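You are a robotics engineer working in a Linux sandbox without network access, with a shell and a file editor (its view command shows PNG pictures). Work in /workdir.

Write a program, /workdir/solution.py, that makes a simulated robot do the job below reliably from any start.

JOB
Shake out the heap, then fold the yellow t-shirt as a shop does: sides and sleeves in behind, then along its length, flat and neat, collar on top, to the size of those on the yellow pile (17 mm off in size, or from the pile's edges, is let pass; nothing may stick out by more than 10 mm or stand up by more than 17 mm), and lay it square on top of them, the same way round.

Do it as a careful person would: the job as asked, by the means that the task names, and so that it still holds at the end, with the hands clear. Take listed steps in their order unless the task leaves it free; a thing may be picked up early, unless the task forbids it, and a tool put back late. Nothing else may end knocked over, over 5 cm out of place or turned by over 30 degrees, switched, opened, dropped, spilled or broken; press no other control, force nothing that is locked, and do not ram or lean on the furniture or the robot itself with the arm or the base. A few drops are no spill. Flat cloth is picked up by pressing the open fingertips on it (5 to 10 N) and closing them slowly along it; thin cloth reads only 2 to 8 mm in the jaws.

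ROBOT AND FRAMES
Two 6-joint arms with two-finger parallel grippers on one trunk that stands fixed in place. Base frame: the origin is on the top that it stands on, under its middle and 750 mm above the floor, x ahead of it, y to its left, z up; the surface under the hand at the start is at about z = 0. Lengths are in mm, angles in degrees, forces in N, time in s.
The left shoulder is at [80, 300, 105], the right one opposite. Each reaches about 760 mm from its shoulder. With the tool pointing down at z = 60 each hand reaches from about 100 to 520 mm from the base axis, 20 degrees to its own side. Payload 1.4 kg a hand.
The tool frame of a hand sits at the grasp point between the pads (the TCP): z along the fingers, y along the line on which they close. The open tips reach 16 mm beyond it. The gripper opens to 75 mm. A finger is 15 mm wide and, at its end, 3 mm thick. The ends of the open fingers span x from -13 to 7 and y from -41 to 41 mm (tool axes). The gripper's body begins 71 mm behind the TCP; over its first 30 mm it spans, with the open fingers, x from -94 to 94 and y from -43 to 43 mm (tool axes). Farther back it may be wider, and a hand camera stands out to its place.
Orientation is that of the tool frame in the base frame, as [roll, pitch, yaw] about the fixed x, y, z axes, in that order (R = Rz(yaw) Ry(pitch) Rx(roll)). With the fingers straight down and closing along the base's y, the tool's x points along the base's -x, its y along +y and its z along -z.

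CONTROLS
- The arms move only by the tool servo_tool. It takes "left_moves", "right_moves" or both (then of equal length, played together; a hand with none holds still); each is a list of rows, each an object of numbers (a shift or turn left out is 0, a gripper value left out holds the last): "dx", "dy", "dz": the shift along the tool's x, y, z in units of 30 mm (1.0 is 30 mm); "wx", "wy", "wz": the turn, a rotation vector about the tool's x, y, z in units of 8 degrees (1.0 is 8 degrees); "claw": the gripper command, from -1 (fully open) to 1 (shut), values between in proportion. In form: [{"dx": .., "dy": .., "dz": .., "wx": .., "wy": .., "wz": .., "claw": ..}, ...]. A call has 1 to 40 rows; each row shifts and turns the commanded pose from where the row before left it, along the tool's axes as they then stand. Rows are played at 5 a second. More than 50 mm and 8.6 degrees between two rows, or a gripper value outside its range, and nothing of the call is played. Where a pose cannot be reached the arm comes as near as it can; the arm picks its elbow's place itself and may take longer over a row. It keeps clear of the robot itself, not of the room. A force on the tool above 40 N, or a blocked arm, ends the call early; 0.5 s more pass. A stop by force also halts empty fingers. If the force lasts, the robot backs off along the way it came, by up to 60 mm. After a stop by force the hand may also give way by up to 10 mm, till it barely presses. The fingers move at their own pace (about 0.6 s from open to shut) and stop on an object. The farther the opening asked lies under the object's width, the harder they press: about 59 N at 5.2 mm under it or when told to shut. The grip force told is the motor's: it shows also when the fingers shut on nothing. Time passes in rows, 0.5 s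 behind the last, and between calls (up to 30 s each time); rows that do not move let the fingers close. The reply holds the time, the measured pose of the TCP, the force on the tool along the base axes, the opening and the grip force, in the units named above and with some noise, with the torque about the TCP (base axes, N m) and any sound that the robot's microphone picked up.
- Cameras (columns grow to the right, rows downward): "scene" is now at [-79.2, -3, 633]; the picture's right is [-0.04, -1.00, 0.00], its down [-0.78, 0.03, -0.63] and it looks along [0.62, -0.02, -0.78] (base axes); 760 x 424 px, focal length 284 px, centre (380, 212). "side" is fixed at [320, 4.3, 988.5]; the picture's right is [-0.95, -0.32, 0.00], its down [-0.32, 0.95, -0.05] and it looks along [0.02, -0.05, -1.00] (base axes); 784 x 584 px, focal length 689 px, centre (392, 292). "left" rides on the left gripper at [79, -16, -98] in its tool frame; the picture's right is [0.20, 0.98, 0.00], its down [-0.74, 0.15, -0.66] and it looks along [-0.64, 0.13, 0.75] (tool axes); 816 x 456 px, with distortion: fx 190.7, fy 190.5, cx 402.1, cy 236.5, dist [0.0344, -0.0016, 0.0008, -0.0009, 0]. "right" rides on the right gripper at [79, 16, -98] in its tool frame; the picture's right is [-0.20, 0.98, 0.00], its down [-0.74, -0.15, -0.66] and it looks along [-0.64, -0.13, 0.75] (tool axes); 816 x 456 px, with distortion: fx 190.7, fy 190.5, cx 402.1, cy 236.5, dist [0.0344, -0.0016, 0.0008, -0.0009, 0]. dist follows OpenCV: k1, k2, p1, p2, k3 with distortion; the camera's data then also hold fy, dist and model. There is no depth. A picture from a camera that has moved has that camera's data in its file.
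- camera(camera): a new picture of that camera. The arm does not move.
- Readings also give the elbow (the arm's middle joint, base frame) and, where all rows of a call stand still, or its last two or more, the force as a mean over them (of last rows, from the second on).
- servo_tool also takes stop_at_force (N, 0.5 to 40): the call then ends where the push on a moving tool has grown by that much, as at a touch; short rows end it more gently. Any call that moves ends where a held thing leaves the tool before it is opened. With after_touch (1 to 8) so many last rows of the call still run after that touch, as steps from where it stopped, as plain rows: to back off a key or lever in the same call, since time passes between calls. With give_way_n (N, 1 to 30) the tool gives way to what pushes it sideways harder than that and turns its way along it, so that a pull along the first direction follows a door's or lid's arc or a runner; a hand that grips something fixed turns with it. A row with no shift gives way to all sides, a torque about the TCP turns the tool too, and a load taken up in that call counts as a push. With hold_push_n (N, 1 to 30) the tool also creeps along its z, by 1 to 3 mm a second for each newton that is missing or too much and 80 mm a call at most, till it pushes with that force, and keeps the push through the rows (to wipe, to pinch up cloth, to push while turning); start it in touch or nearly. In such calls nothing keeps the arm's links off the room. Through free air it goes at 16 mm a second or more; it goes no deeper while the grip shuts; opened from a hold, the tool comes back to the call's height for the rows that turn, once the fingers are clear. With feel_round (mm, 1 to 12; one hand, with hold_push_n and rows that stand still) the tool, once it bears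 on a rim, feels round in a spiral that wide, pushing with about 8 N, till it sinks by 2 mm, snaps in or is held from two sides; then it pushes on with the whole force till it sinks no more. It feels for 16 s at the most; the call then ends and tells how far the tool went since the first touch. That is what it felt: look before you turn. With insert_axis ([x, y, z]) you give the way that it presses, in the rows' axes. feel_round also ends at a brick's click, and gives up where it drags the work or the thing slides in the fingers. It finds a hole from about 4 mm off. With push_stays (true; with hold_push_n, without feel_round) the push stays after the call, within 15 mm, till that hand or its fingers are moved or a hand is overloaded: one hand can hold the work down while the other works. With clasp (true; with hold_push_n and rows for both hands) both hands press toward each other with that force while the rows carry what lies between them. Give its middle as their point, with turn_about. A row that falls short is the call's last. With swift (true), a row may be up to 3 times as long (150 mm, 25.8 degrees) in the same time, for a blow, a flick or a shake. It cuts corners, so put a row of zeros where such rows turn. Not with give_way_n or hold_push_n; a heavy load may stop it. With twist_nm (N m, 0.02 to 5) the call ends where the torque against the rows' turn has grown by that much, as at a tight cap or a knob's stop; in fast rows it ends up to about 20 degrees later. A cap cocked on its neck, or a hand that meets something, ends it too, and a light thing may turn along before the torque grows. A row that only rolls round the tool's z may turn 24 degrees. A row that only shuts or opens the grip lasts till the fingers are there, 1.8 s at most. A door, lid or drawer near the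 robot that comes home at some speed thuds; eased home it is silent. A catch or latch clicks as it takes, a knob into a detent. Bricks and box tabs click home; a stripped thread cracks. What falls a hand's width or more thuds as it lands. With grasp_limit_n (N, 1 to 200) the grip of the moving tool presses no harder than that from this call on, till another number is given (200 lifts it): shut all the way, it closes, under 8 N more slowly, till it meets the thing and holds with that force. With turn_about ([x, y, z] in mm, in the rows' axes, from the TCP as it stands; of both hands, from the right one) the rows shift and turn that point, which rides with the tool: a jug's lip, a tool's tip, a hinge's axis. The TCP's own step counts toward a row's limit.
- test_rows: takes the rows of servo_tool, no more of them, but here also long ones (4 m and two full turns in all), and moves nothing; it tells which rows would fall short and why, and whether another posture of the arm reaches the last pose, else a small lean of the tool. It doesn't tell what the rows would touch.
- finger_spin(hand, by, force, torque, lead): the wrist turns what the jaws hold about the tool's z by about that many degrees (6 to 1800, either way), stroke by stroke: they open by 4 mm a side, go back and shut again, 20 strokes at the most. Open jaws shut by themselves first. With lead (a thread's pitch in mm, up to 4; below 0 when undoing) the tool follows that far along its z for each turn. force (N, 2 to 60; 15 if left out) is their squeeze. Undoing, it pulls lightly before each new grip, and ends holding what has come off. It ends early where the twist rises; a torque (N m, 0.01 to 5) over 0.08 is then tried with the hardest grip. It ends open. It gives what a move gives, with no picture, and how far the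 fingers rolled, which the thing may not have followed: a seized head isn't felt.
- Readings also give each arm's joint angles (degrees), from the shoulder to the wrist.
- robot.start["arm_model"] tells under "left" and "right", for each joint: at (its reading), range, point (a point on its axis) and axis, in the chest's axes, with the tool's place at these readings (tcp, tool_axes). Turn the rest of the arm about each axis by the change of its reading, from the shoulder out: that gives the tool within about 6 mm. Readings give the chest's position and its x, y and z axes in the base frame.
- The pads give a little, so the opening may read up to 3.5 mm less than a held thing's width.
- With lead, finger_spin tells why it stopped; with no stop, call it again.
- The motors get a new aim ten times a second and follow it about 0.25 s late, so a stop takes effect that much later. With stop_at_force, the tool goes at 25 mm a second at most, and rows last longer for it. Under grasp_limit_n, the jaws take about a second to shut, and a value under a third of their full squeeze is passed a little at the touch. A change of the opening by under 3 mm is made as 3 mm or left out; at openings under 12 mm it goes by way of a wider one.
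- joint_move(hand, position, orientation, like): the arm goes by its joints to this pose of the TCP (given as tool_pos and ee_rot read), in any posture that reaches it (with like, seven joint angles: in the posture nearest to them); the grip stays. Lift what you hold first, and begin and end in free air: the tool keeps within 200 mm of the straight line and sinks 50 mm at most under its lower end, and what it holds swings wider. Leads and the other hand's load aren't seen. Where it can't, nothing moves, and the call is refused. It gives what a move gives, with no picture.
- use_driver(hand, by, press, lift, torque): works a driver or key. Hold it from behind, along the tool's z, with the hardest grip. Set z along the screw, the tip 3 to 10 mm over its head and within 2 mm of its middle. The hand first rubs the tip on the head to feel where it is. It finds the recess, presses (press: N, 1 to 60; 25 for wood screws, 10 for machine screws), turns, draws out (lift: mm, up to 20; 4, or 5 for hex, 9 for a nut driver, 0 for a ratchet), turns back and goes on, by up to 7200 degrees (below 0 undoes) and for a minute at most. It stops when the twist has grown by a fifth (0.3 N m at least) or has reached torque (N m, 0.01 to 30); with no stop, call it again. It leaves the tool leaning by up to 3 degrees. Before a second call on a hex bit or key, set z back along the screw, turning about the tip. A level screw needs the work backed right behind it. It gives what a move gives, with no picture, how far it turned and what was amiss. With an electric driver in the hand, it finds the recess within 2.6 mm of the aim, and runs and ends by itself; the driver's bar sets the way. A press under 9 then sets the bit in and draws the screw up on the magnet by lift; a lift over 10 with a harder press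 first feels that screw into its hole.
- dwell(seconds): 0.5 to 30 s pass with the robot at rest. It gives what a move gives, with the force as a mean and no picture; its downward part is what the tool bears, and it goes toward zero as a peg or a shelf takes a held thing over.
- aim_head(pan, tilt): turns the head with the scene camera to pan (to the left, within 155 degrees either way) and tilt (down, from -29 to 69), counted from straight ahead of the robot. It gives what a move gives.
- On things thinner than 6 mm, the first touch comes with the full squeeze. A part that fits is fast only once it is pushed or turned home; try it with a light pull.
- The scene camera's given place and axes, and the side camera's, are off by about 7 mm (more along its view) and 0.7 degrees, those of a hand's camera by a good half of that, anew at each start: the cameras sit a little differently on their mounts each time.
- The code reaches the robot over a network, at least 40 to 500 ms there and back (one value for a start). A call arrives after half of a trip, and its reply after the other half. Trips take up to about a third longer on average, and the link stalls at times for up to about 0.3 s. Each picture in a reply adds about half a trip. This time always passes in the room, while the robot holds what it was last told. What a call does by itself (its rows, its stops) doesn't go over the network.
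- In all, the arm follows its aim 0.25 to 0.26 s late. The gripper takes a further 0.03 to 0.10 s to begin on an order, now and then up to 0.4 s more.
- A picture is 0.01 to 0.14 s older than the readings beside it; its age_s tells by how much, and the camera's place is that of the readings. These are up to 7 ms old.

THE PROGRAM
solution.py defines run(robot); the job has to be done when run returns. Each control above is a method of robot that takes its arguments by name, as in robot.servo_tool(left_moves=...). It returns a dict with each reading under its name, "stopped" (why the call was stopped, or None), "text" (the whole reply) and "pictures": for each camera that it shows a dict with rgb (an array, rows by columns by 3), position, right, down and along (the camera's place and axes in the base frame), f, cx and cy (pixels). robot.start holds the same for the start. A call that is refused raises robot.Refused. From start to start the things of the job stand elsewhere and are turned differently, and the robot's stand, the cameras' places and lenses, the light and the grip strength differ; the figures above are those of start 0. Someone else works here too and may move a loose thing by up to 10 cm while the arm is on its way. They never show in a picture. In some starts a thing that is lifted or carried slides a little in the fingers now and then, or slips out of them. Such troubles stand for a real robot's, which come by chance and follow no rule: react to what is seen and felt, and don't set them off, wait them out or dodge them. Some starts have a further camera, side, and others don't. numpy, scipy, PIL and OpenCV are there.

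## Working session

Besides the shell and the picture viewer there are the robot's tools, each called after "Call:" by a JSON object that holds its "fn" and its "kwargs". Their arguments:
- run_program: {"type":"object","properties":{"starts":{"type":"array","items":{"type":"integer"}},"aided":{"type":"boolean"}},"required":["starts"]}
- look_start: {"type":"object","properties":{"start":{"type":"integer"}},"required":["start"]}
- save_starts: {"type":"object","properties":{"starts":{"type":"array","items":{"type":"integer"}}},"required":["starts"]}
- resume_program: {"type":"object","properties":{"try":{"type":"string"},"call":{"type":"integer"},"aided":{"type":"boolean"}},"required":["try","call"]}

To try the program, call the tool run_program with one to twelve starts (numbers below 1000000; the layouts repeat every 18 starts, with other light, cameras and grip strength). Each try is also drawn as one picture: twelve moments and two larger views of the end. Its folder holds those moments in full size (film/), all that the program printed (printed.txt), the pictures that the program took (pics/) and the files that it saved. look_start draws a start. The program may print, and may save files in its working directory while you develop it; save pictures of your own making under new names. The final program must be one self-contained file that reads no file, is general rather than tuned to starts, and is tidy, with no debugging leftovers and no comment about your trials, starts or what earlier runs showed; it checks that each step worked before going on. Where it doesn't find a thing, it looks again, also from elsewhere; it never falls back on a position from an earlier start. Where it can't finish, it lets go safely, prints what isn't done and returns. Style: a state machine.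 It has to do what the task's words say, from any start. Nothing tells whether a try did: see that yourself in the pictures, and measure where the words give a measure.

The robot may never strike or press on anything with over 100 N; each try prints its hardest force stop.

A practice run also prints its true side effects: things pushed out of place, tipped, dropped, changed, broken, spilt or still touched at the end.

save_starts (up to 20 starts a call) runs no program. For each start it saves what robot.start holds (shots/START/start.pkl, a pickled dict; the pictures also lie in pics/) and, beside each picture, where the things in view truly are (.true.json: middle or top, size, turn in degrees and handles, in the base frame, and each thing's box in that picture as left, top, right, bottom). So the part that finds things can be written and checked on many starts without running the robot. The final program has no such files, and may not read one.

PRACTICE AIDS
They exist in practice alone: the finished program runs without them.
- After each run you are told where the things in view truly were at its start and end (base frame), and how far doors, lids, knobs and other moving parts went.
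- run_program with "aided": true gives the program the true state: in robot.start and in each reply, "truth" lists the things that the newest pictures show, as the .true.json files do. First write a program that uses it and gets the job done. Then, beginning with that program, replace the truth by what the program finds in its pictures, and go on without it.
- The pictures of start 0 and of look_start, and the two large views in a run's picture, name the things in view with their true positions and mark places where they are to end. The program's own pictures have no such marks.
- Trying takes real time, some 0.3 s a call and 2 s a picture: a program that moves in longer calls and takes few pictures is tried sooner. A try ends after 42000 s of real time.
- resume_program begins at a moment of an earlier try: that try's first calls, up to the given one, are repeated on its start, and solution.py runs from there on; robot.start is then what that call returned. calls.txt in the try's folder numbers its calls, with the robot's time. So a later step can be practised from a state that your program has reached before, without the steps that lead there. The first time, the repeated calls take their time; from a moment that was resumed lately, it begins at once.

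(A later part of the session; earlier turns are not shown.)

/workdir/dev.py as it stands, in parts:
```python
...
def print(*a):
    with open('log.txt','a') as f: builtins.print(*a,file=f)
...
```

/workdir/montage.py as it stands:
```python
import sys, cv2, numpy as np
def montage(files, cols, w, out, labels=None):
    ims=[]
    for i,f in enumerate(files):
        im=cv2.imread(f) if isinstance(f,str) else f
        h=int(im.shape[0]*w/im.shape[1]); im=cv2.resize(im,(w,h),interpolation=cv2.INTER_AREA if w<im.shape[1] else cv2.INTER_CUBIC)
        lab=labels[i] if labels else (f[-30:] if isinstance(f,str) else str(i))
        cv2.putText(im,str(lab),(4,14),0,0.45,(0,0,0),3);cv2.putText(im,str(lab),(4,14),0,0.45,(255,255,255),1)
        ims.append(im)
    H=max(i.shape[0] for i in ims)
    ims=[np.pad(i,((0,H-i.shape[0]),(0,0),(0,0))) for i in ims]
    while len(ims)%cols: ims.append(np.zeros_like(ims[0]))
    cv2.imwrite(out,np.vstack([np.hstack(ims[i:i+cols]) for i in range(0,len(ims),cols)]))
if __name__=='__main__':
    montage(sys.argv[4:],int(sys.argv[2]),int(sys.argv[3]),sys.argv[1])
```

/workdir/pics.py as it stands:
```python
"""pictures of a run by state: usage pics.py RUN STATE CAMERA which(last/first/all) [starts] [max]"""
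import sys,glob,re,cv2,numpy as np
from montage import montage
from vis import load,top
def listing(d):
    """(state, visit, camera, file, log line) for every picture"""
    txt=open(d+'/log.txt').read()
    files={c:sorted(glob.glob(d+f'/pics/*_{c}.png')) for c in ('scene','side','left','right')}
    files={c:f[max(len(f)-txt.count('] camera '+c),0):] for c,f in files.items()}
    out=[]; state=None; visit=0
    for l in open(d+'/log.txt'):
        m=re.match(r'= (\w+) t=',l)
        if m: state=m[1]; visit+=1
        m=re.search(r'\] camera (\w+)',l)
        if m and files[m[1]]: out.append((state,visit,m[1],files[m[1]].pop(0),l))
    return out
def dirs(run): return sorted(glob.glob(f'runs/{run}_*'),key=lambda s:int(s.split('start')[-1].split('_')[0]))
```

View /workdir/v/a.png

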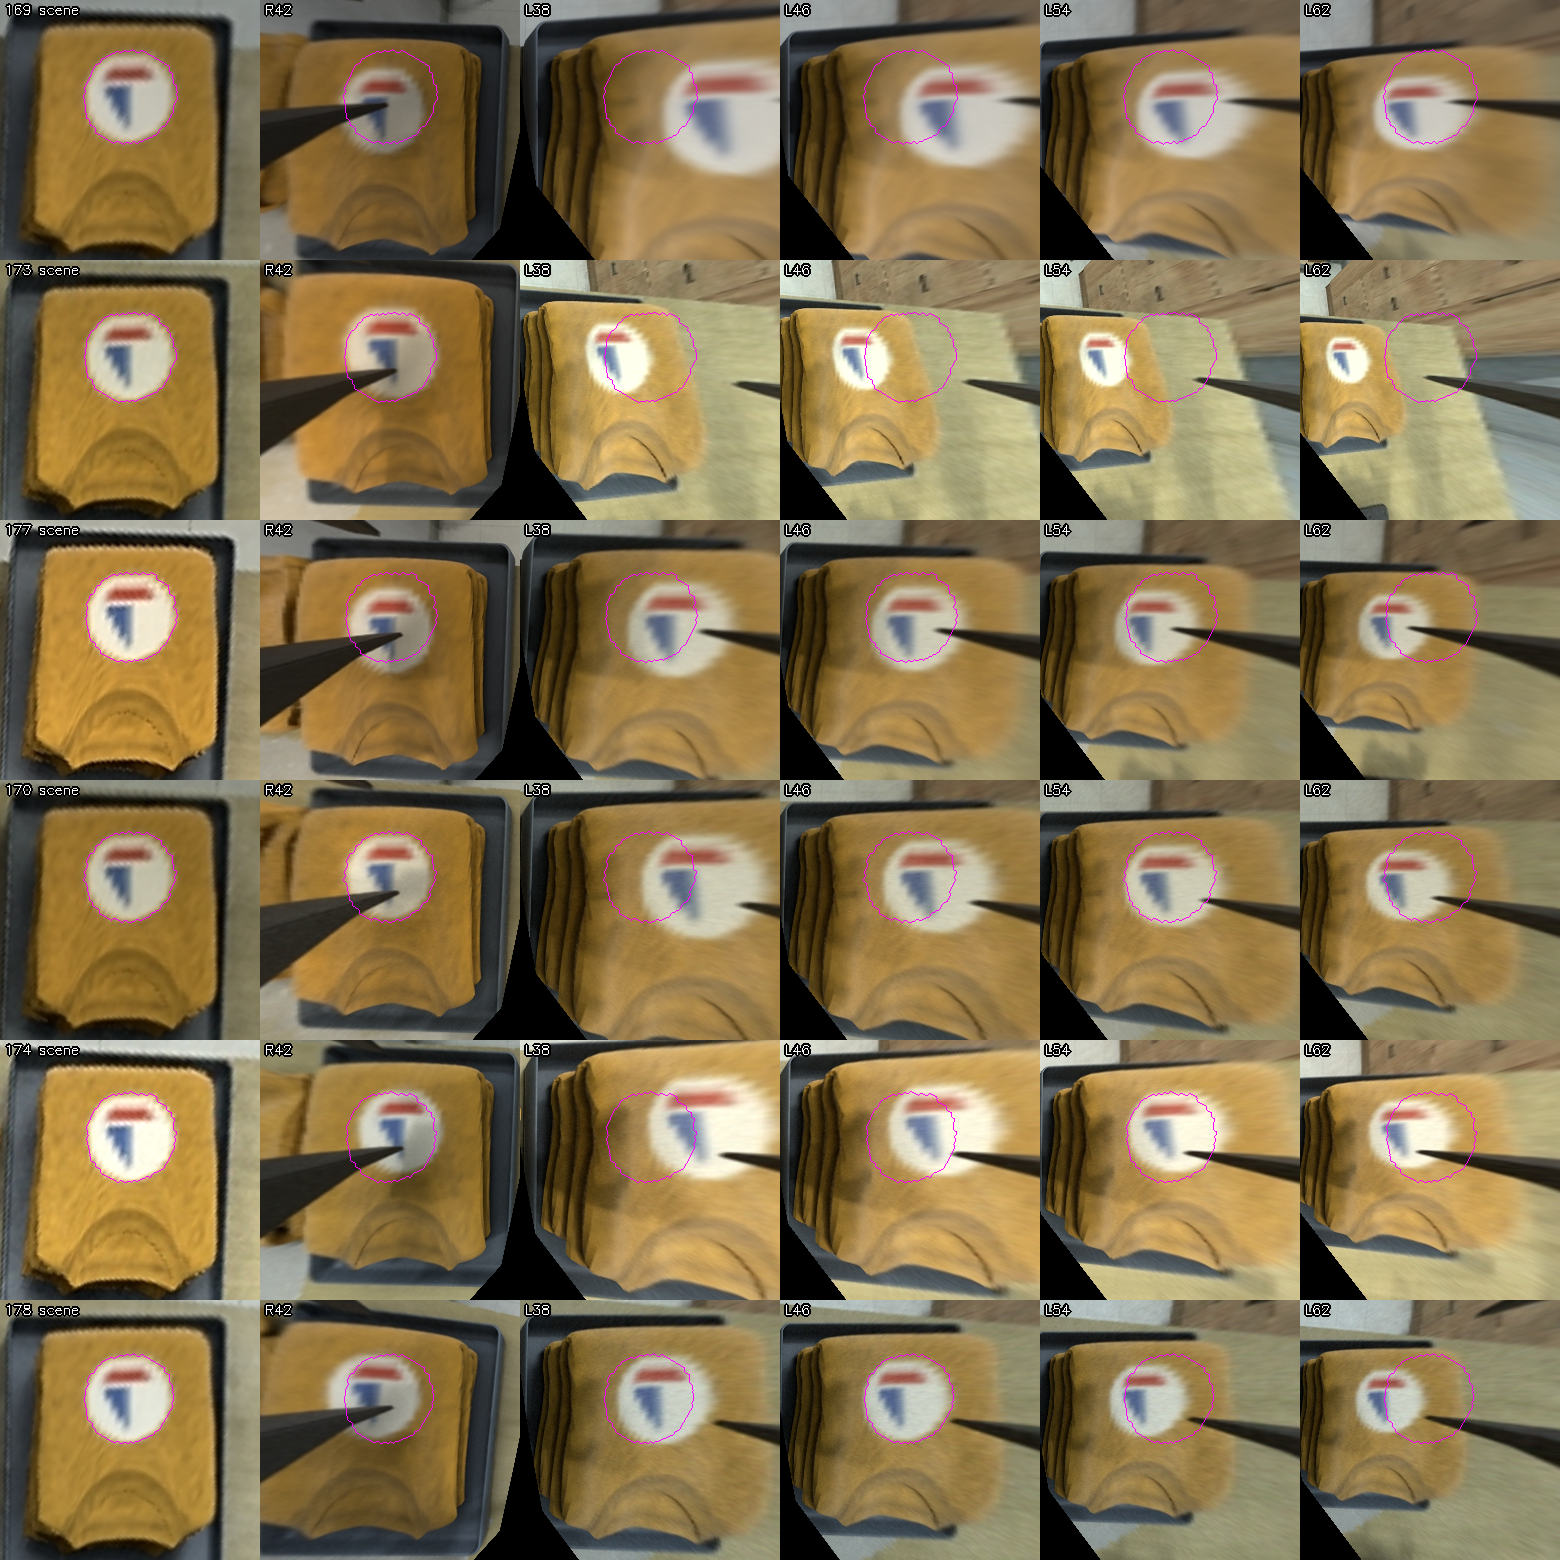

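```bash
cd /workdir && cat held.py seqv.py; python held.py 062; python seqv.py 062 171,176
```

```text
import re,sys,glob,numpy as np
sys.path.insert(0,'/workdir')
from pics import dirs
for run in sys.argv[1:]:
  for d in dirs(run):
    txt=open(d+'/log.txt').read(); B=re.split(r'\n(?== \w+ t=)',txt); o=[]
    for i,b in enumerate(B):
        st=b.split()[1]
        if st in('lay_lower_edge','untwist','spread','grab_heap'): o.append(st[:3].upper()); continue
        if st not in('stretch','hang') or 'hang area' not in b: continue
        ls=b.split('\n'); k=[j for j,l in enumerate(ls) if 'hang area' in l][0]
        c=np.array(eval(re.search(r'(\[\[.*\]\]) n',ls[k-1])[1])); n=eval(re.search(r' n(\[.*?\])',ls[k-1])[1]); c=np.vstack([c,n])
        mv=[l for l in ls[:k] if '| ' in l][-1]; s=''
        for h in 'lr':
            m=re.search(r'\| %s\d+ (\[.*?\])'%h,mv)
            if m:
                D=np.linalg.norm(c-eval(m[1]),axis=1); s+='ABcdN'[D.argmin()]+(str(int(D.min())) if D.min()>45 else '')
            else: s+='-'
        if st=='stretch':
            m=re.search(r'half (\d+)',ls[k]); s+=f'({m[1]},low {"ABcdN"[c[:,2].argmin()]})'
        o.append(s)
    print(d[-3:],' '.join(o))
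"""seqv.py RUN starts: side pictures of the folding, from above"""
import sys; from pics import *
ims=[];lab=[]
for d in dirs(sys.argv[1]):
    n=d.split('start')[-1]
    if len(sys.argv)>2 and n not in sys.argv[2].split(','): continue
    A=listing(d); row=[]
    f=lambda st,c:[e[3] for e in A if e[0]==st and e[2]==c]
    cam='side' if f('check_spread','side') else 'scene'
    for st,k,z in (('check_spread',-1,4),('fold_length',0,10),('fold_length',-1,10),('flatten',0,18),('check_folded',0,18)):
        p=f(st,cam)
        row.append(top(load(p[k]),(90,590),(-250,250),z,1.0) if p else np.zeros((500,500,3),np.uint8)); lab.append(n+' '+st)
    ims+=row
montage([np.clip(i*1.2,0,255).astype(np.uint8) for i in ims],5,400,'v/a.png',lab)
169 GRA N- -d cd(232,low B) LAY SPR
170 GRA N- -A c55A(220,low d) c52d(198,low B) LAY SPR
171 GRA N51- -B N- -A N50- -A cA(217,low d) cd(180,low B) LAY GRA d108- -c
172 GRA N- -B N114- N122A(198,low d) dA56(199,low c) dc46(238,low B) LAY
173 GRA N79- -A45 NA(219,low d) c54d63(162,low B) LAY SPR
174 GRA N- -A cA(240,low d) cd(199,low B) LAY SPR SPR
175 GRA N- -A NA(203,low B) NB87(202,low d) dA98(200,low c) dc(223,low A) LAY SPR
176 GRA N57- -A NA(222,low B) NB48(193,low A) NA(222,low c) dA(179,low c) dc(220,low A) Ac(152,low d) UNT
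177 GRA N- -d cd(214,low A) LAY SPR
178 GRA N- -d cd45(160,low A) -A c- cA(259,low d) cd(233,low A) LAY SPR
179 GRA N- -B dB(220,low A) Nc85(119,low B) UNT N- -B NB(220,low A) dc45(142,low A) LAY GRA
180 GRA N48- -A NA(201,low d) dA(162,low c) cA(239,low d) cB46(160,low d) dB51(223,low c) dc(232,low N) dB52(221,low c)
```

View /workdir/v/a.png

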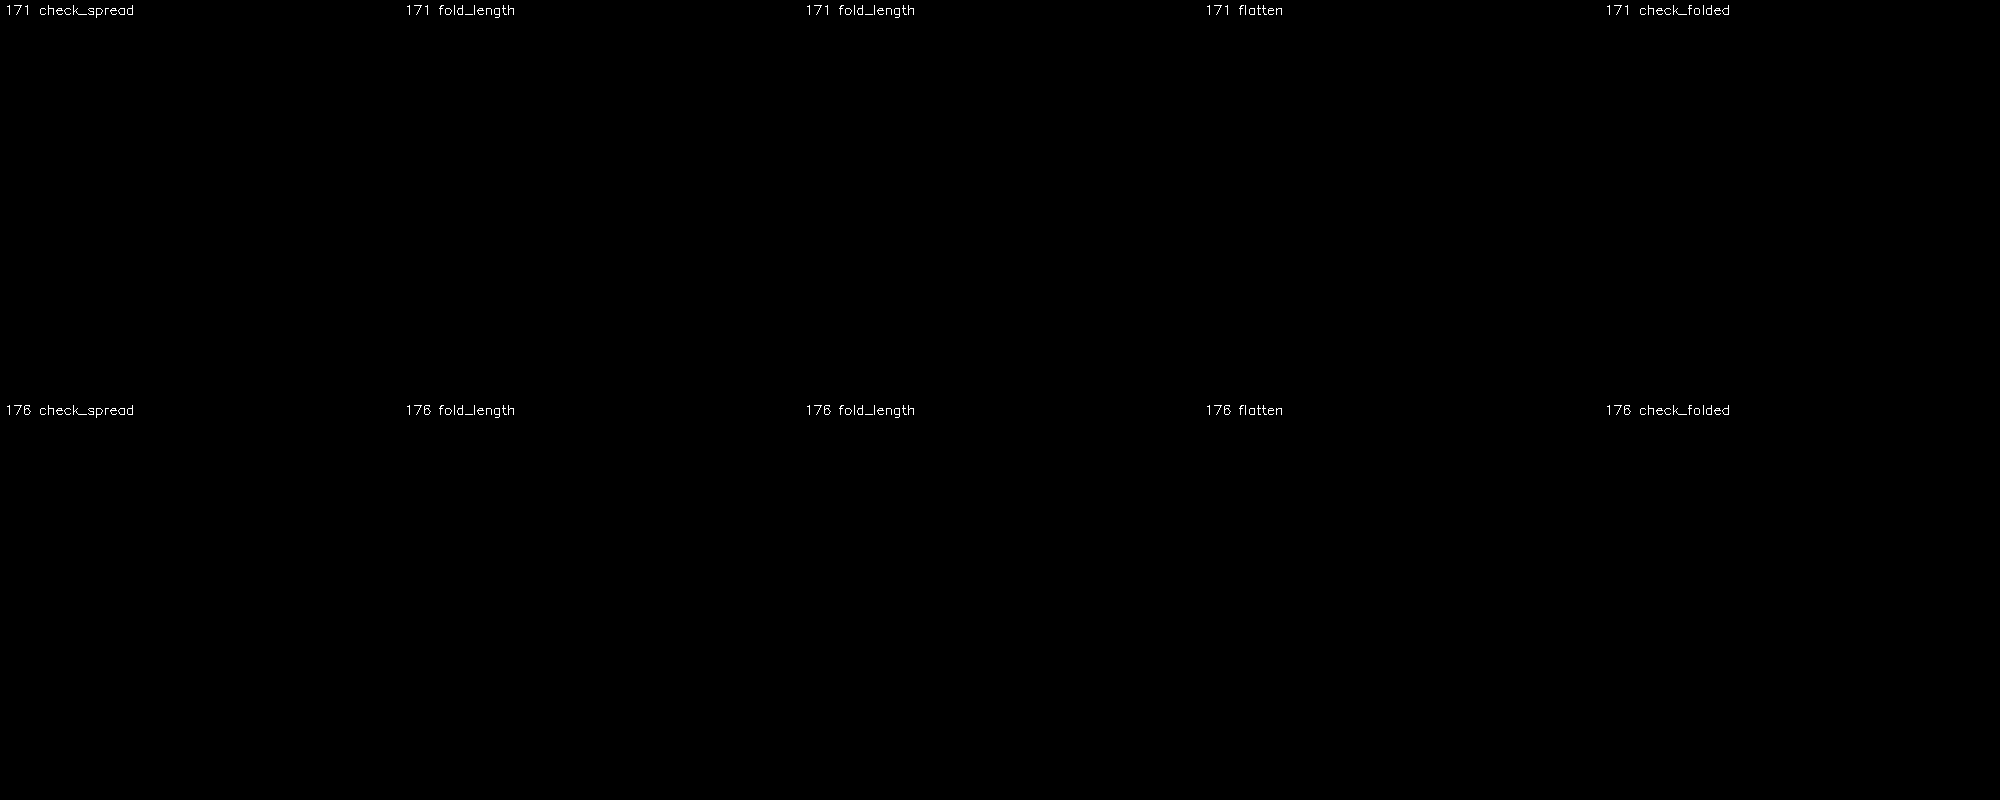

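```bash
cd /workdir && cat > /tmp/lowpick.py <<'EOF'
import re,sys,glob,numpy as np,os
os.chdir('/workdir'); sys.path.insert(0,'/workdir')
from pics import dirs
def cor(l): 
    return np.vstack([np.array(eval(re.search(r'(\[\[.*\]\]) n',l)[1])),eval(re.search(r' n(\[.*?\])',l)[1])])
for run in sys.argv[1:]:
  for d in dirs(run):
    txt=open(d+'/log.txt').read(); B=re.split(r'\n(?== \w+ t=)',txt)
    for i,b in enumerate(B):
        st=b.split()[1]
        if st not in('hang','trade') or 'hang area' not in b: continue
        ls=b.split('\n'); k=[j for j,l in enumerate(ls) if 'hang area' in l][0]
        c=cor(ls[k-1]); mv=[l for l in ls[:k] if '| ' in l][-1]
        held=''
        for m in re.finditer(r'\| ([lr])\d+ (\[.*?\])',mv):
            p=np.array(eval(m[2])); D=np.linalg.norm(c-p,axis=1); held+='ABcdN'[D.argmin()]; top=p[2]
        L=max(eval(re.search(r"depths (.*?])",ls[k])[1]))
        sc=[l for l in ls[k+1:] if 'camera scene' in l]; mt=[l for l in ls[k+1:] if 'match' in l and 'offset' in l]
        if not sc or not mt: continue
        c2=cor(sc[-1]); p=np.array(eval(re.search(r'match \w+ (\[.*?\])',mt[-1])[1])); D=np.linalg.norm(c2[:,:2]-p,axis=1)
        print(d[-3:],st[:2],held.ljust(2),'L',L,'hang',' '.join(f'{n}{top-z:4d}' for n,z in zip('ABcdN',c[:,2])),'| pick',' '.join(f'{n}{x:4.0f}' for n,x in zip('ABcdN',D)),'->','ABcdN'[c[:,2].argmin()],'ABcdN'[D.argmin()])
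EOF
python /tmp/lowpick.py 061 062 > /tmp/lp.txt; grep " ha [AB] " /tmp/lp.txt; echo; grep " ha [cd] " /tmp/lp.txt; echo; grep " ha N " /tmp/lp.txt; echo; grep " tr " /tmp/lp.txt
```

```text
156 ha A  L 432 hang A  31 B 219 c 423 d 280 N 372 | pick A 293 B 305 c  38 d 240 N  65 -> c c
157 ha B  L 445 hang A 224 B   1 c 288 d 419 N 378 | pick A 190 B 256 c 103 d  64 N  94 -> d d
159 ha B  L 384 hang A  24 B -13 c 261 d 273 N 344 | pick A 261 B 298 c 153 d 124 N  35 -> N N
159 ha B  L 431 hang A 123 B  52 c 353 d 346 N 397 | pick A 307 B 219 c  41 d 136 N  36 -> N N
162 ha A  L 404 hang A  35 B 133 c 382 d 279 N 346 | pick A 251 B 295 c  20 d 173 N  60 -> c c
163 ha A  L 423 hang A  35 B 214 c 418 d 239 N 357 | pick A 297 B 296 c  34 d 212 N  85 -> c c
164 ha A  L 405 hang A  28 B 213 c 415 d 285 N 378 | pick A 310 B 285 c  71 d 217 N 108 -> c c
165 ha A  L 433 hang A  71 B 198 c 408 d 301 N 366 | pick A 217 B 222 c  17 d 209 N 139 -> c c
166 ha A  L 412 hang A  31 B 232 c 437 d 279 N 370 | pick A 287 B 226 c  67 d 112 N  99 -> c c
170 ha A  L 415 hang A  28 B 196 c 390 d 233 N 339 | pick A 253 B 279 c  61 d 103 N 123 -> c c
171 ha B  L 371 hang A -19 B -21 c 179 d 238 N 287 | pick A 235 B 251 c 180 d 133 N  50 -> N N
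171 ha A  L 344 hang A   0 B  27 c 279 d 188 N 276 | pick A 303 B 298 c  83 d  89 N  94 -> c c
171 ha A  L 394 hang A -21 B 109 c 341 d 265 N 327 | pick A 241 B 234 c  38 d 153 N 111 -> c c
172 ha B  L 308 hang A 313 B  29 c 330 d 507 N 428 | pick A  64 B 345 c  43 d 175 N  50 -> d c
173 ha A  L 402 hang A  40 B 196 c 418 d 290 N 372 | pick A 329 B 295 c  71 d 214 N  43 -> c N
174 ha A  L 475 hang A  13 B 223 c 437 d 281 N 386 | pick A 216 B 274 c  66 d  53 N 114 -> c d
175 ha A  L 394 hang A  36 B 218 c 409 d 259 N 372 | pick A 268 B 241 c  81 d 116 N  32 -> c N
176 ha A  L 412 hang A  39 B 188 c 417 d 284 N 373 | pick A 256 B 273 c  84 d 163 N   8 -> c N
178 ha A  L 337 hang A   6 B 194 c 366 d 179 N 269 | pick A 292 B 245 c  22 d 288 N 131 -> c c
179 ha B  L 429 hang A 236 B  25 c 302 d 459 N 400 | pick A 283 B 289 c  91 d  21 N  56 -> d d
179 ha B  L 440 hang A 258 B  34 c 296 d 444 N 389 | pick A 263 B 268 c 257 d  64 N  57 -> d N
180 ha A  L 415 hang A  41 B   8 c 309 d 286 N 367 | pick A 221 B 286 c 155 d 162 N  40 -> N N

157 ha d  L 458 hang A 255 B 410 c 391 d   0 N 141 | pick A 131 B 152 c  17 d 166 N 148 -> B c
157 ha d  L 343 hang A 264 B 263 c 118 d  56 N 130 | pick A  17 B  26 c 175 d 218 N 154 -> A A
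160 ha d  L 513 hang A 292 B 449 c 427 d  20 N 200 | pick A 156 B  60 c  68 d 127 N 127 -> B B
161 ha d  L 288 hang A 259 B  38 c 301 d  12 N 169 | pick A 117 B 295 c  19 d 263 N 157 -> c c
161 ha c  L 452 hang A 442 B 291 c   3 d 403 N 170 | pick A  18 B  97 c 214 d  64 N 234 -> A A
162 ha c  L 394 hang A 440 B 279 c  13 d 424 N 202 | pick A  21 B 221 c 342 d  76 N 279 -> A A
166 ha d  L 443 hang A 300 B 435 c 423 d  13 N 211 | pick A 115 B  14 c  31 d 273 N 248 -> B B
167 ha d  L 471 hang A 302 B 455 c 417 d  16 N 171 | pick A 149 B  23 c  51 d 200 N 211 -> B B
168 ha d  L 465 hang A 263 B 413 c 400 d   7 N 160 | pick A 148 B  94 c  19 d 206 N 212 -> B c
169 ha d  L 477 hang A 280 B 435 c 428 d  14 N 204 | pick A 136 B 145 c  26 d 204 N 183 -> B c
171 ha d  L 279 hang A 184 B 245 c 247 d  65 N 101 | pick A  29 B  69 c   9 d 174 N 136 -> c c
171 ha c  L 206 hang A -37 B  13 c -18 d 191 N 159 | pick A 249 B 193 c 247 d  70 N  77 -> d d
177 ha d  L 417 hang A 282 B 440 c 399 d  38 N 150 | pick A 216 B  13 c  18 d 272 N 226 -> B B
178 ha d  L 448 hang A 274 B 428 c 413 d  30 N 191 | pick A  92 B 157 c  26 d 178 N 106 -> B c
178 ha c  L 473 hang A 459 B 309 c  20 d 432 N 197 | pick A  21 B 219 c 246 d 114 N 291 -> A A

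156 ha N  L 366 hang A 388 B 301 c 118 d 209 N -20 | pick A  33 B 111 c 206 d 100 N 217 -> A A
156 ha N  L 440 hang A 422 B 319 c  82 d 273 N  21 | pick A  24 B 160 c 297 d 170 N 263 -> A A
157 ha N  L 266 hang A 225 B 214 c  85 d 232 N   9 | pick A 122 B 162 c 215 d  22 N 210 -> d d
159 ha N  L 383 hang A 373 B 289 c  99 d 201 N -24 | pick A  17 B  63 c 182 d  80 N 205 -> A A
159 ha N  L 502 hang A 386 B 352 c 149 d 229 N  -3 | pick A  17 B 120 c 213 d 165 N 154 -> A A
160 ha N  L 257 hang A 231 B 211 c  58 d 198 N  -1 | pick A  98 B 144 c 193 d  33 N 205 -> A d
160 ha N  L 392 hang A 395 B 300 c  86 d 284 N  38 | pick A  25 B 119 c 346 d 180 N 309 -> A A
161 ha N  L 389 hang A 349 B 290 c  93 d 192 N -38 | pick A  35 B  29 c 156 d  18 N 143 -> A d
162 ha N  L 325 hang A 356 B 257 c  65 d 180 N -44 | pick A  22 B 158 c 237 d 146 N 299 -> A A
162 ha N  L 217 hang A 129 B 144 c 248 d 130 N  25 | pick A  67 B 138 c  13 d  32 N 193 -> c c
163 ha N  L 364 hang A 378 B 290 c  97 d 198 N -30 | pick A  28 B 102 c 214 d 113 N 233 -> A A
164 ha N  L 328 hang A 360 B 268 c  68 d 181 N -42 | pick A  20 B  80 c 252 d 108 N 334 -> A A
165 ha N  L 320 hang A 347 B 304 c 103 d 226 N  -6 | pick A  80 B  50 c 184 d 176 N 259 -> A B
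166 ha N  L 384 hang A 370 B 285 c  93 d 193 N -39 | pick A  28 B  60 c 174 d  68 N 168 -> A A
167 ha N  L 268 hang A 231 B 219 c  97 d 237 N  12 | pick A 110 B 145 c  86 d   9 N 184 -> d d
168 ha N  L 246 hang A 242 B 219 c  90 d 202 N -13 | pick A 143 B 145 c 125 d  23 N 196 -> A d
169 ha N  L 205 hang A 225 B 210 c  53 d 186 N  -6 | pick A 110 B 162 c 190 d  47 N 199 -> A d
170 ha N  L 410 hang A 399 B 294 c  72 d 208 N  -2 | pick A  21 B 134 c 183 d 142 N 186 -> A A
171 ha N  L 393 hang A 366 B 311 c 102 d 205 N -41 | pick A  24 B  18 c 157 d  50 N 158 -> A B
171 ha N  L 344 hang A 341 B 362 c 212 d 146 N   3 | pick A  52 B  54 c 258 d 181 N 338 -> B A
171 ha N  L 367 hang A 377 B 303 c  64 d 267 N  23 | pick A  14 B 128 c 314 d 220 N 341 -> A A
172 ha N  L 328 hang A 365 B 308 c 103 d 228 N -16 | pick A  64 B  19 c 168 d  68 N 251 -> A B
172 ha N  L 467 hang A 368 B 331 c 165 d 251 N 106 | pick A  45 B  75 c 217 d 153 N 188 -> A A
173 ha N  L 334 hang A 331 B 243 c  68 d 163 N -63 | pick A  21 B 141 c 206 d 159 N 307 -> A A
174 ha N  L 359 hang A 382 B 282 c  92 d 201 N -20 | pick A  14 B 151 c 242 d 161 N 311 -> A A
175 ha N  L 420 hang A 421 B 337 c  87 d 238 N  12 | pick A  33 B  73 c 145 d  94 N 137 -> A A
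176 ha N  L 224 hang A 222 B 204 c  34 d 148 N -54 | pick A  20 B  60 c 160 d  22 N 206 -> A A
177 ha N  L 227 hang A 218 B 208 c  92 d 229 N  -6 | pick A 185 B 111 c 150 d  30 N 202 -> d d
178 ha N  L 257 hang A 240 B 222 c  69 d 197 N  -4 | pick A 104 B 138 c 184 d  37 N 196 -> A d
179 ha N  L 412 hang A 366 B 310 c 104 d 217 N -24 | pick A  43 B  20 c 145 d  65 N 111 -> A B
179 ha N  L 371 hang A 254 B 368 c 241 d -28 N   5 | pick A 192 B  21 c 210 d 339 N 307 -> B B
180 ha N  L 330 hang A 362 B 264 c  73 d 182 N -37 | pick A  17 B 115 c 240 d 127 N 309 -> A A

156 tr cA L 310 hang A  33 B 218 c -57 d 290 N  60 | pick A 221 B  74 c 262 d  23 N 236 -> d d
156 tr BA L 352 hang A  16 B  95 c 369 d 297 N 374 | pick A 281 B 233 c 137 d 222 N  27 -> N N
156 tr NA L 224 hang A  18 B 228 c  10 d 193 N -51 | pick A 123 B  96 c 213 d  56 N 209 -> B d
156 tr NA L 217 hang A  11 B 168 c 173 d 288 N 105 | pick A 211 B 123 c 164 d  45 N 141 -> d d
157 tr dB L 334 hang A 211 B   7 c 255 d -50 N  13 | pick A 117 B 253 c   6 d 208 N 191 -> c c
159 tr NA L 272 hang A  37 B 212 c 246 d 306 N  83 | pick A 236 B 164 c 180 d  22 N 190 -> d d
159 tr dA L 456 hang A  37 B 239 c 368 d -52 N 136 | pick A  47 B  22 c  78 d 179 N 238 -> c B
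159 tr dA L 409 hang A   3 B 132 c 358 d -55 N 136 | pick A 164 B 138 c  22 d 217 N 210 -> c c
160 tr Bd L 268 hang A 213 B  69 c 144 d  25 N 191 | pick A  13 B 160 c 154 d 188 N 122 -> A A
160 tr AA L 322 hang A  16 B 191 c 291 d 270 N 342 | pick A 289 B 155 c  97 d 172 N  35 -> N N
160 tr NA L 255 hang A  19 B 213 c   0 d 210 N -44 | pick A 159 B  29 c 293 d  67 N 255 -> B B
160 tr NA L 274 hang A   7 B 246 c 170 d 322 N 127 | pick A 252 B 152 c 165 d  48 N 154 -> d d
160 tr dA L 254 hang A   7 B 250 c 338 d 117 N 143 | pick A 354 B 230 c  26 d 195 N 165 -> c c
160 tr cA L 294 hang A  12 B 215 c -63 d 305 N  78 | pick A 240 B  68 c 282 d   9 N 218 -> d d
161 tr cA L 277 hang A  31 B 207 c -73 d 301 N  91 | pick A 196 B  36 c 304 d  16 N 174 -> d d
161 tr BA L 362 hang A  29 B  96 c 410 d 321 N 415 | pick A 319 B 224 c  11 d 206 N  97 -> N c
161 tr cA L 324 hang A  30 B 183 c -80 d 308 N  75 | pick A 195 B 205 c 261 d  18 N 228 -> d d
162 tr cA L 241 hang A  37 B 154 c -67 d 141 N -75 | pick A 127 B  76 c 206 d  21 N 208 -> B d
162 tr Ac L 256 hang A  85 B 243 c  13 d 324 N 200 | pick A 213 B 118 c 318 d   8 N 181 -> d d
163 tr cA L 268 hang A  40 B 181 c -58 d 267 N  16 | pick A 164 B  73 c 287 d  38 N 232 -> d d
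164 tr cA L 290 hang A  30 B 180 c -64 d 236 N -15 | pick A 158 B  53 c 250 d  35 N 222 -> d d
165 tr cA L 313 hang A  78 B 200 c -68 d 325 N 118 | pick A 186 B  77 c 317 d  11 N 203 -> d d
165 tr BA L 391 hang A  29 B  82 c 420 d 340 N 420 | pick A 267 B 171 c 124 d 196 N  32 -> c N
165 tr NA L 231 hang A  28 B 234 c  55 d 178 N -63 | pick A 209 B 169 c 211 d  19 N 238 -> B d
165 tr Nd L 296 hang A 298 B 417 c 222 d  28 N 114 | pick A  82 B  64 c 131 d 295 N 174 -> B B
165 tr Bd L 248 hang A 246 B  17 c 129 d  29 N 209 | pick A  33 B 232 c 105 d 167 N  33 -> A N
166 tr NA L 251 hang A  23 B 236 c  19 d  79 N -43 | pick A 241 B  21 c 298 d 124 N 277 -> B B
166 tr NB L 293 hang A 178 B  61 c  31 d 180 N -52 | pick A  92 B 158 c 287 d 123 N 251 -> d A
166 tr NA L 302 hang A 111 B 114 c 202 d 349 N 106 | pick A 247 B 254 c 137 d  16 N 193 -> d d
166 tr dA L 331 hang A 114 B 125 c 341 d -61 N 117 | pick A  93 B  58 c  37 d 264 N 199 -> c c
166 tr dB L 203 hang A  48 B -23 c  13 d -68 N 106 | pick A 106 B 148 c 110 d 228 N  30 -> N N
167 tr cd L 253 hang A 244 B 107 c -24 d  17 N  67 | pick A  14 B 159 c 247 d 156 N 128 -> A A
167 tr cA L 295 hang A  20 B 105 c -28 d 236 N  56 | pick A 167 B 150 c 170 d  13 N 124 -> d d
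168 tr BA L 388 hang A  12 B -75 c 227 d 269 N 303 | pick A 154 B 206 c 146 d 165 N  22 -> N N
168 tr BN L 246 hang A 315 B  85 c 258 d 119 N  29 | pick A  12 B 184 c 121 d 252 N 275 -> A A
168 tr AN L 263 hang A -56 B  78 c 227 d 134 N  40 | pick A 221 B 185 c  29 d 166 N 167 -> c c
168 tr Ac L 321 hang A 112 B 254 c  14 d 387 N 185 | pick A 290 B 147 c 286 d  13 N 210 -> d d
168 tr AB L 393 hang A -56 B   4 c 348 d 227 N 334 | pick A 316 B 270 c  27 d 247 N 105 -> c c
168 tr Ac L 311 hang A  98 B 263 c  14 d 384 N 165 | pick A 182 B 129 c 269 d  23 N 222 -> d d
170 tr cA L 281 hang A  33 B 200 c -47 d 254 N  20 | pick A 169 B  38 c 293 d  25 N 231 -> d d
171 tr cA L 218 hang A -14 B 127 c -98 d 204 N -38 | pick A 188 B  50 c 281 d  13 N 219 -> d d
172 tr NA L 337 hang A  13 B  84 c 246 d 325 N 182 | pick A 180 B 181 c 135 d  19 N 110 -> d d
172 tr dA L 290 hang A  37 B  91 c 302 d -63 N 130 | pick A 232 B 186 c  15 d 316 N 213 -> c c
173 tr NA L 234 hang A  42 B 182 c -58 d 172 N -74 | pick A 167 B  57 c 284 d  41 N 222 -> B d
174 tr cA L 303 hang A  19 B 215 c -55 d 277 N  27 | pick A 218 B  87 c 271 d  56 N 238 -> d d
175 tr NA L 198 hang A  40 B 188 c -43 d 114 N -41 | pick A  98 B  52 c 307 d 193 N 253 -> B B
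175 tr NA L 235 hang A  65 B  75 c 112 d 273 N 110 | pick A 189 B 193 c 169 d  30 N 128 -> d d
175 tr dA L 358 hang A  89 B 114 c 352 d -49 N 113 | pick A 198 B 172 c  25 d 220 N 226 -> c c
176 tr NA L 228 hang A  37 B 206 c  37 d  95 N-107 | pick A 139 B  46 c 247 d 175 N 275 -> B B
176 tr NB L 254 hang A 251 B  37 c  32 d  93 N-116 | pick A  30 B 209 c 326 d 218 N 337 -> A A
176 tr NA L 296 hang A  19 B 120 c 206 d 259 N  51 | pick A 171 B 163 c  94 d  12 N 110 -> d d
176 tr dA L 373 hang A  23 B 208 c 338 d -86 N 107 | pick A 219 B  62 c  27 d 204 N 201 -> c c
176 tr dc L 244 hang A 306 B 159 c  29 d  76 N 180 | pick A  22 B 168 c 212 d 191 N  61 -> A A
178 tr cd L 179 hang A 191 B  94 c -61 d  33 N -67 | pick A  39 B 118 c 189 d 145 N 185 -> A A
178 tr cA L 313 hang A  24 B 221 c -54 d 325 N 124 | pick A 209 B  95 c 315 d  11 N 206 -> d d
179 tr NB L 255 hang A 173 B  26 c 166 d-103 N -69 | pick A   5 B 132 c  70 d 201 N 175 -> A A
179 tr NB L 229 hang A 190 B  37 c 167 d -95 N -56 | pick A  51 B 177 c  15 d 247 N 209 -> A c
180 tr NA L 233 hang A  41 B  28 c 166 d 289 N  85 | pick A 223 B 242 c 129 d  24 N 194 -> d d
180 tr dA L 348 hang A  38 B 255 c 440 d  70 N 208 | pick A 297 B 285 c  34 d 226 N 120 -> c c
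180 tr cA L 277 hang A  39 B 217 c -95 d 261 N  13 | pick A 160 B  17 c 265 d  39 N 205 -> d B
180 tr cB L 361 hang A 186 B  42 c  70 d 379 N 197 | pick A 211 B 168 c 138 d  18 N 159 -> d d
180 tr dB L 282 hang A 197 B  48 c 270 d -58 N 137 | pick A  95 B 201 c  13 d 327 N 215 -> c c
180 tr dc L 244 hang A 127 B 154 c  37 d -61 N 133 | pick A  72 B  65 c 176 d 256 N 112 -> B B
```

```bash
cd /workdir && python - <<'EOF'
import cv2,numpy as np
from pics import *
ims=[];lab=[]
for n in (170,174,178):
    A=listing(f'runs/062_start{n}')
    for st,c in (('stack','left'),('stack','right'),('return_tray','right')):
        f=[e[3] for e in A if e[0]==st and e[2]==c][0]
        im=cv2.imread(f); im=np.clip(im*1.3,0,255).astype(np.uint8)
        ims.append(cv2.rotate(im[0:300,120:720],cv2.ROTATE_180) if st=='stack' else im[0:300,216:816]); lab.append(f'{n} {st} {c}')
montage(ims,3,660,'v/a.png',lab)
EOF
cat stereo.py | head -40; cat tops.py
```

```text
import sys,glob; sys.path.insert(0,'/workdir')
from vis import *
from scipy import ndimage
def hmap(ps,xr,yr,zs,s=1.0,win=9):
    X,Y=np.meshgrid(np.arange(xr[1],xr[0],-s),np.arange(yr[1],yr[0],-s),indexing='ij')
    gs=[]
    for p in ps:
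        g=np.log(p['rgb'].astype(np.float32)[...,:2].sum(-1)+10); gs.append(cv2.GaussianBlur(g,(0,0),0.6)-cv2.GaussianBlur(g,(0,0),2.5))
    C=[]
    for z in zs:
        P=np.stack([X,Y,np.full_like(X,z,dtype=float)],-1); W=[]
        for p,g in zip(ps,gs):
            uv=np.nan_to_num(project(p,P),nan=-100).astype(np.float32); W.append(cv2.remap(g,uv,None,cv2.INTER_LINEAR))
        B=lambda a: cv2.GaussianBlur(a,(0,0),win/2)
        W=[w/np.sqrt(B(w*w)+1e-6) for w in W]
        C.append(sum(np.maximum(B(W[i]*W[j]),0) for i in range(len(W)) for j in range(i)))
    C=np.array(C); return zs[C.argmax(0)],C.max(0)
def colour(H,lo,hi): return cv2.applyColorMap(np.clip((H-lo)/(hi-lo)*255,0,255).astype(np.uint8),cv2.COLORMAP_JET)
if __name__=='__main__':
    from montage import montage
    fs=sorted(glob.glob('runs/021_start26/pics/*left.png')); ims=[]
    for k in (0,3):
        ps=[load(f) for f in fs[k:k+3]]
        H,C=hmap(ps,(200,520),(-160,160),np.arange(-20,60,1.))
        ims+=[top(ps[0],(200,520),(-160,160),25,1.0,False),top(ps[1],(200,520),(-160,160),25,1.0,False),colour(H,-5,45)]
        print(np.round(H[30:290:15,40:290:15]).astype(int))
    montage(ims,3,500,'v/a.png')
"""top views: tops.py RUNDIR-GLOB  pic:xc:yc:z ...  (pic = 'side-1' newest side picture etc.)"""
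import sys,os,re
from vis import *
from montage import montage
d=sorted(glob.glob('runs/'+sys.argv[1]))[-1]; ims=[]; labs=[]
for a in sys.argv[2:]:
    n,xc,yc,z,*r=a.split(':'); xc,yc,z=int(xc),int(yc),int(z); h=int(r[0]) if r else 170
    c,k=re.match(r'([a-z]+)(-?\d+)',n).groups(); f=sorted(glob.glob(d+f'/pics/*_{c}.png'))[int(k)]
    ims.append(top(load(f),(xc-h,xc+h),(yc-h,yc+h),z,h/240)); labs.append(f.split('/')[-1]+f' c{xc},{yc}')
if os.path.exists('v/a.png'): os.remove('v/a.png')
montage(ims,min(4,len(ims)),480,'v/a.png',labs)
```

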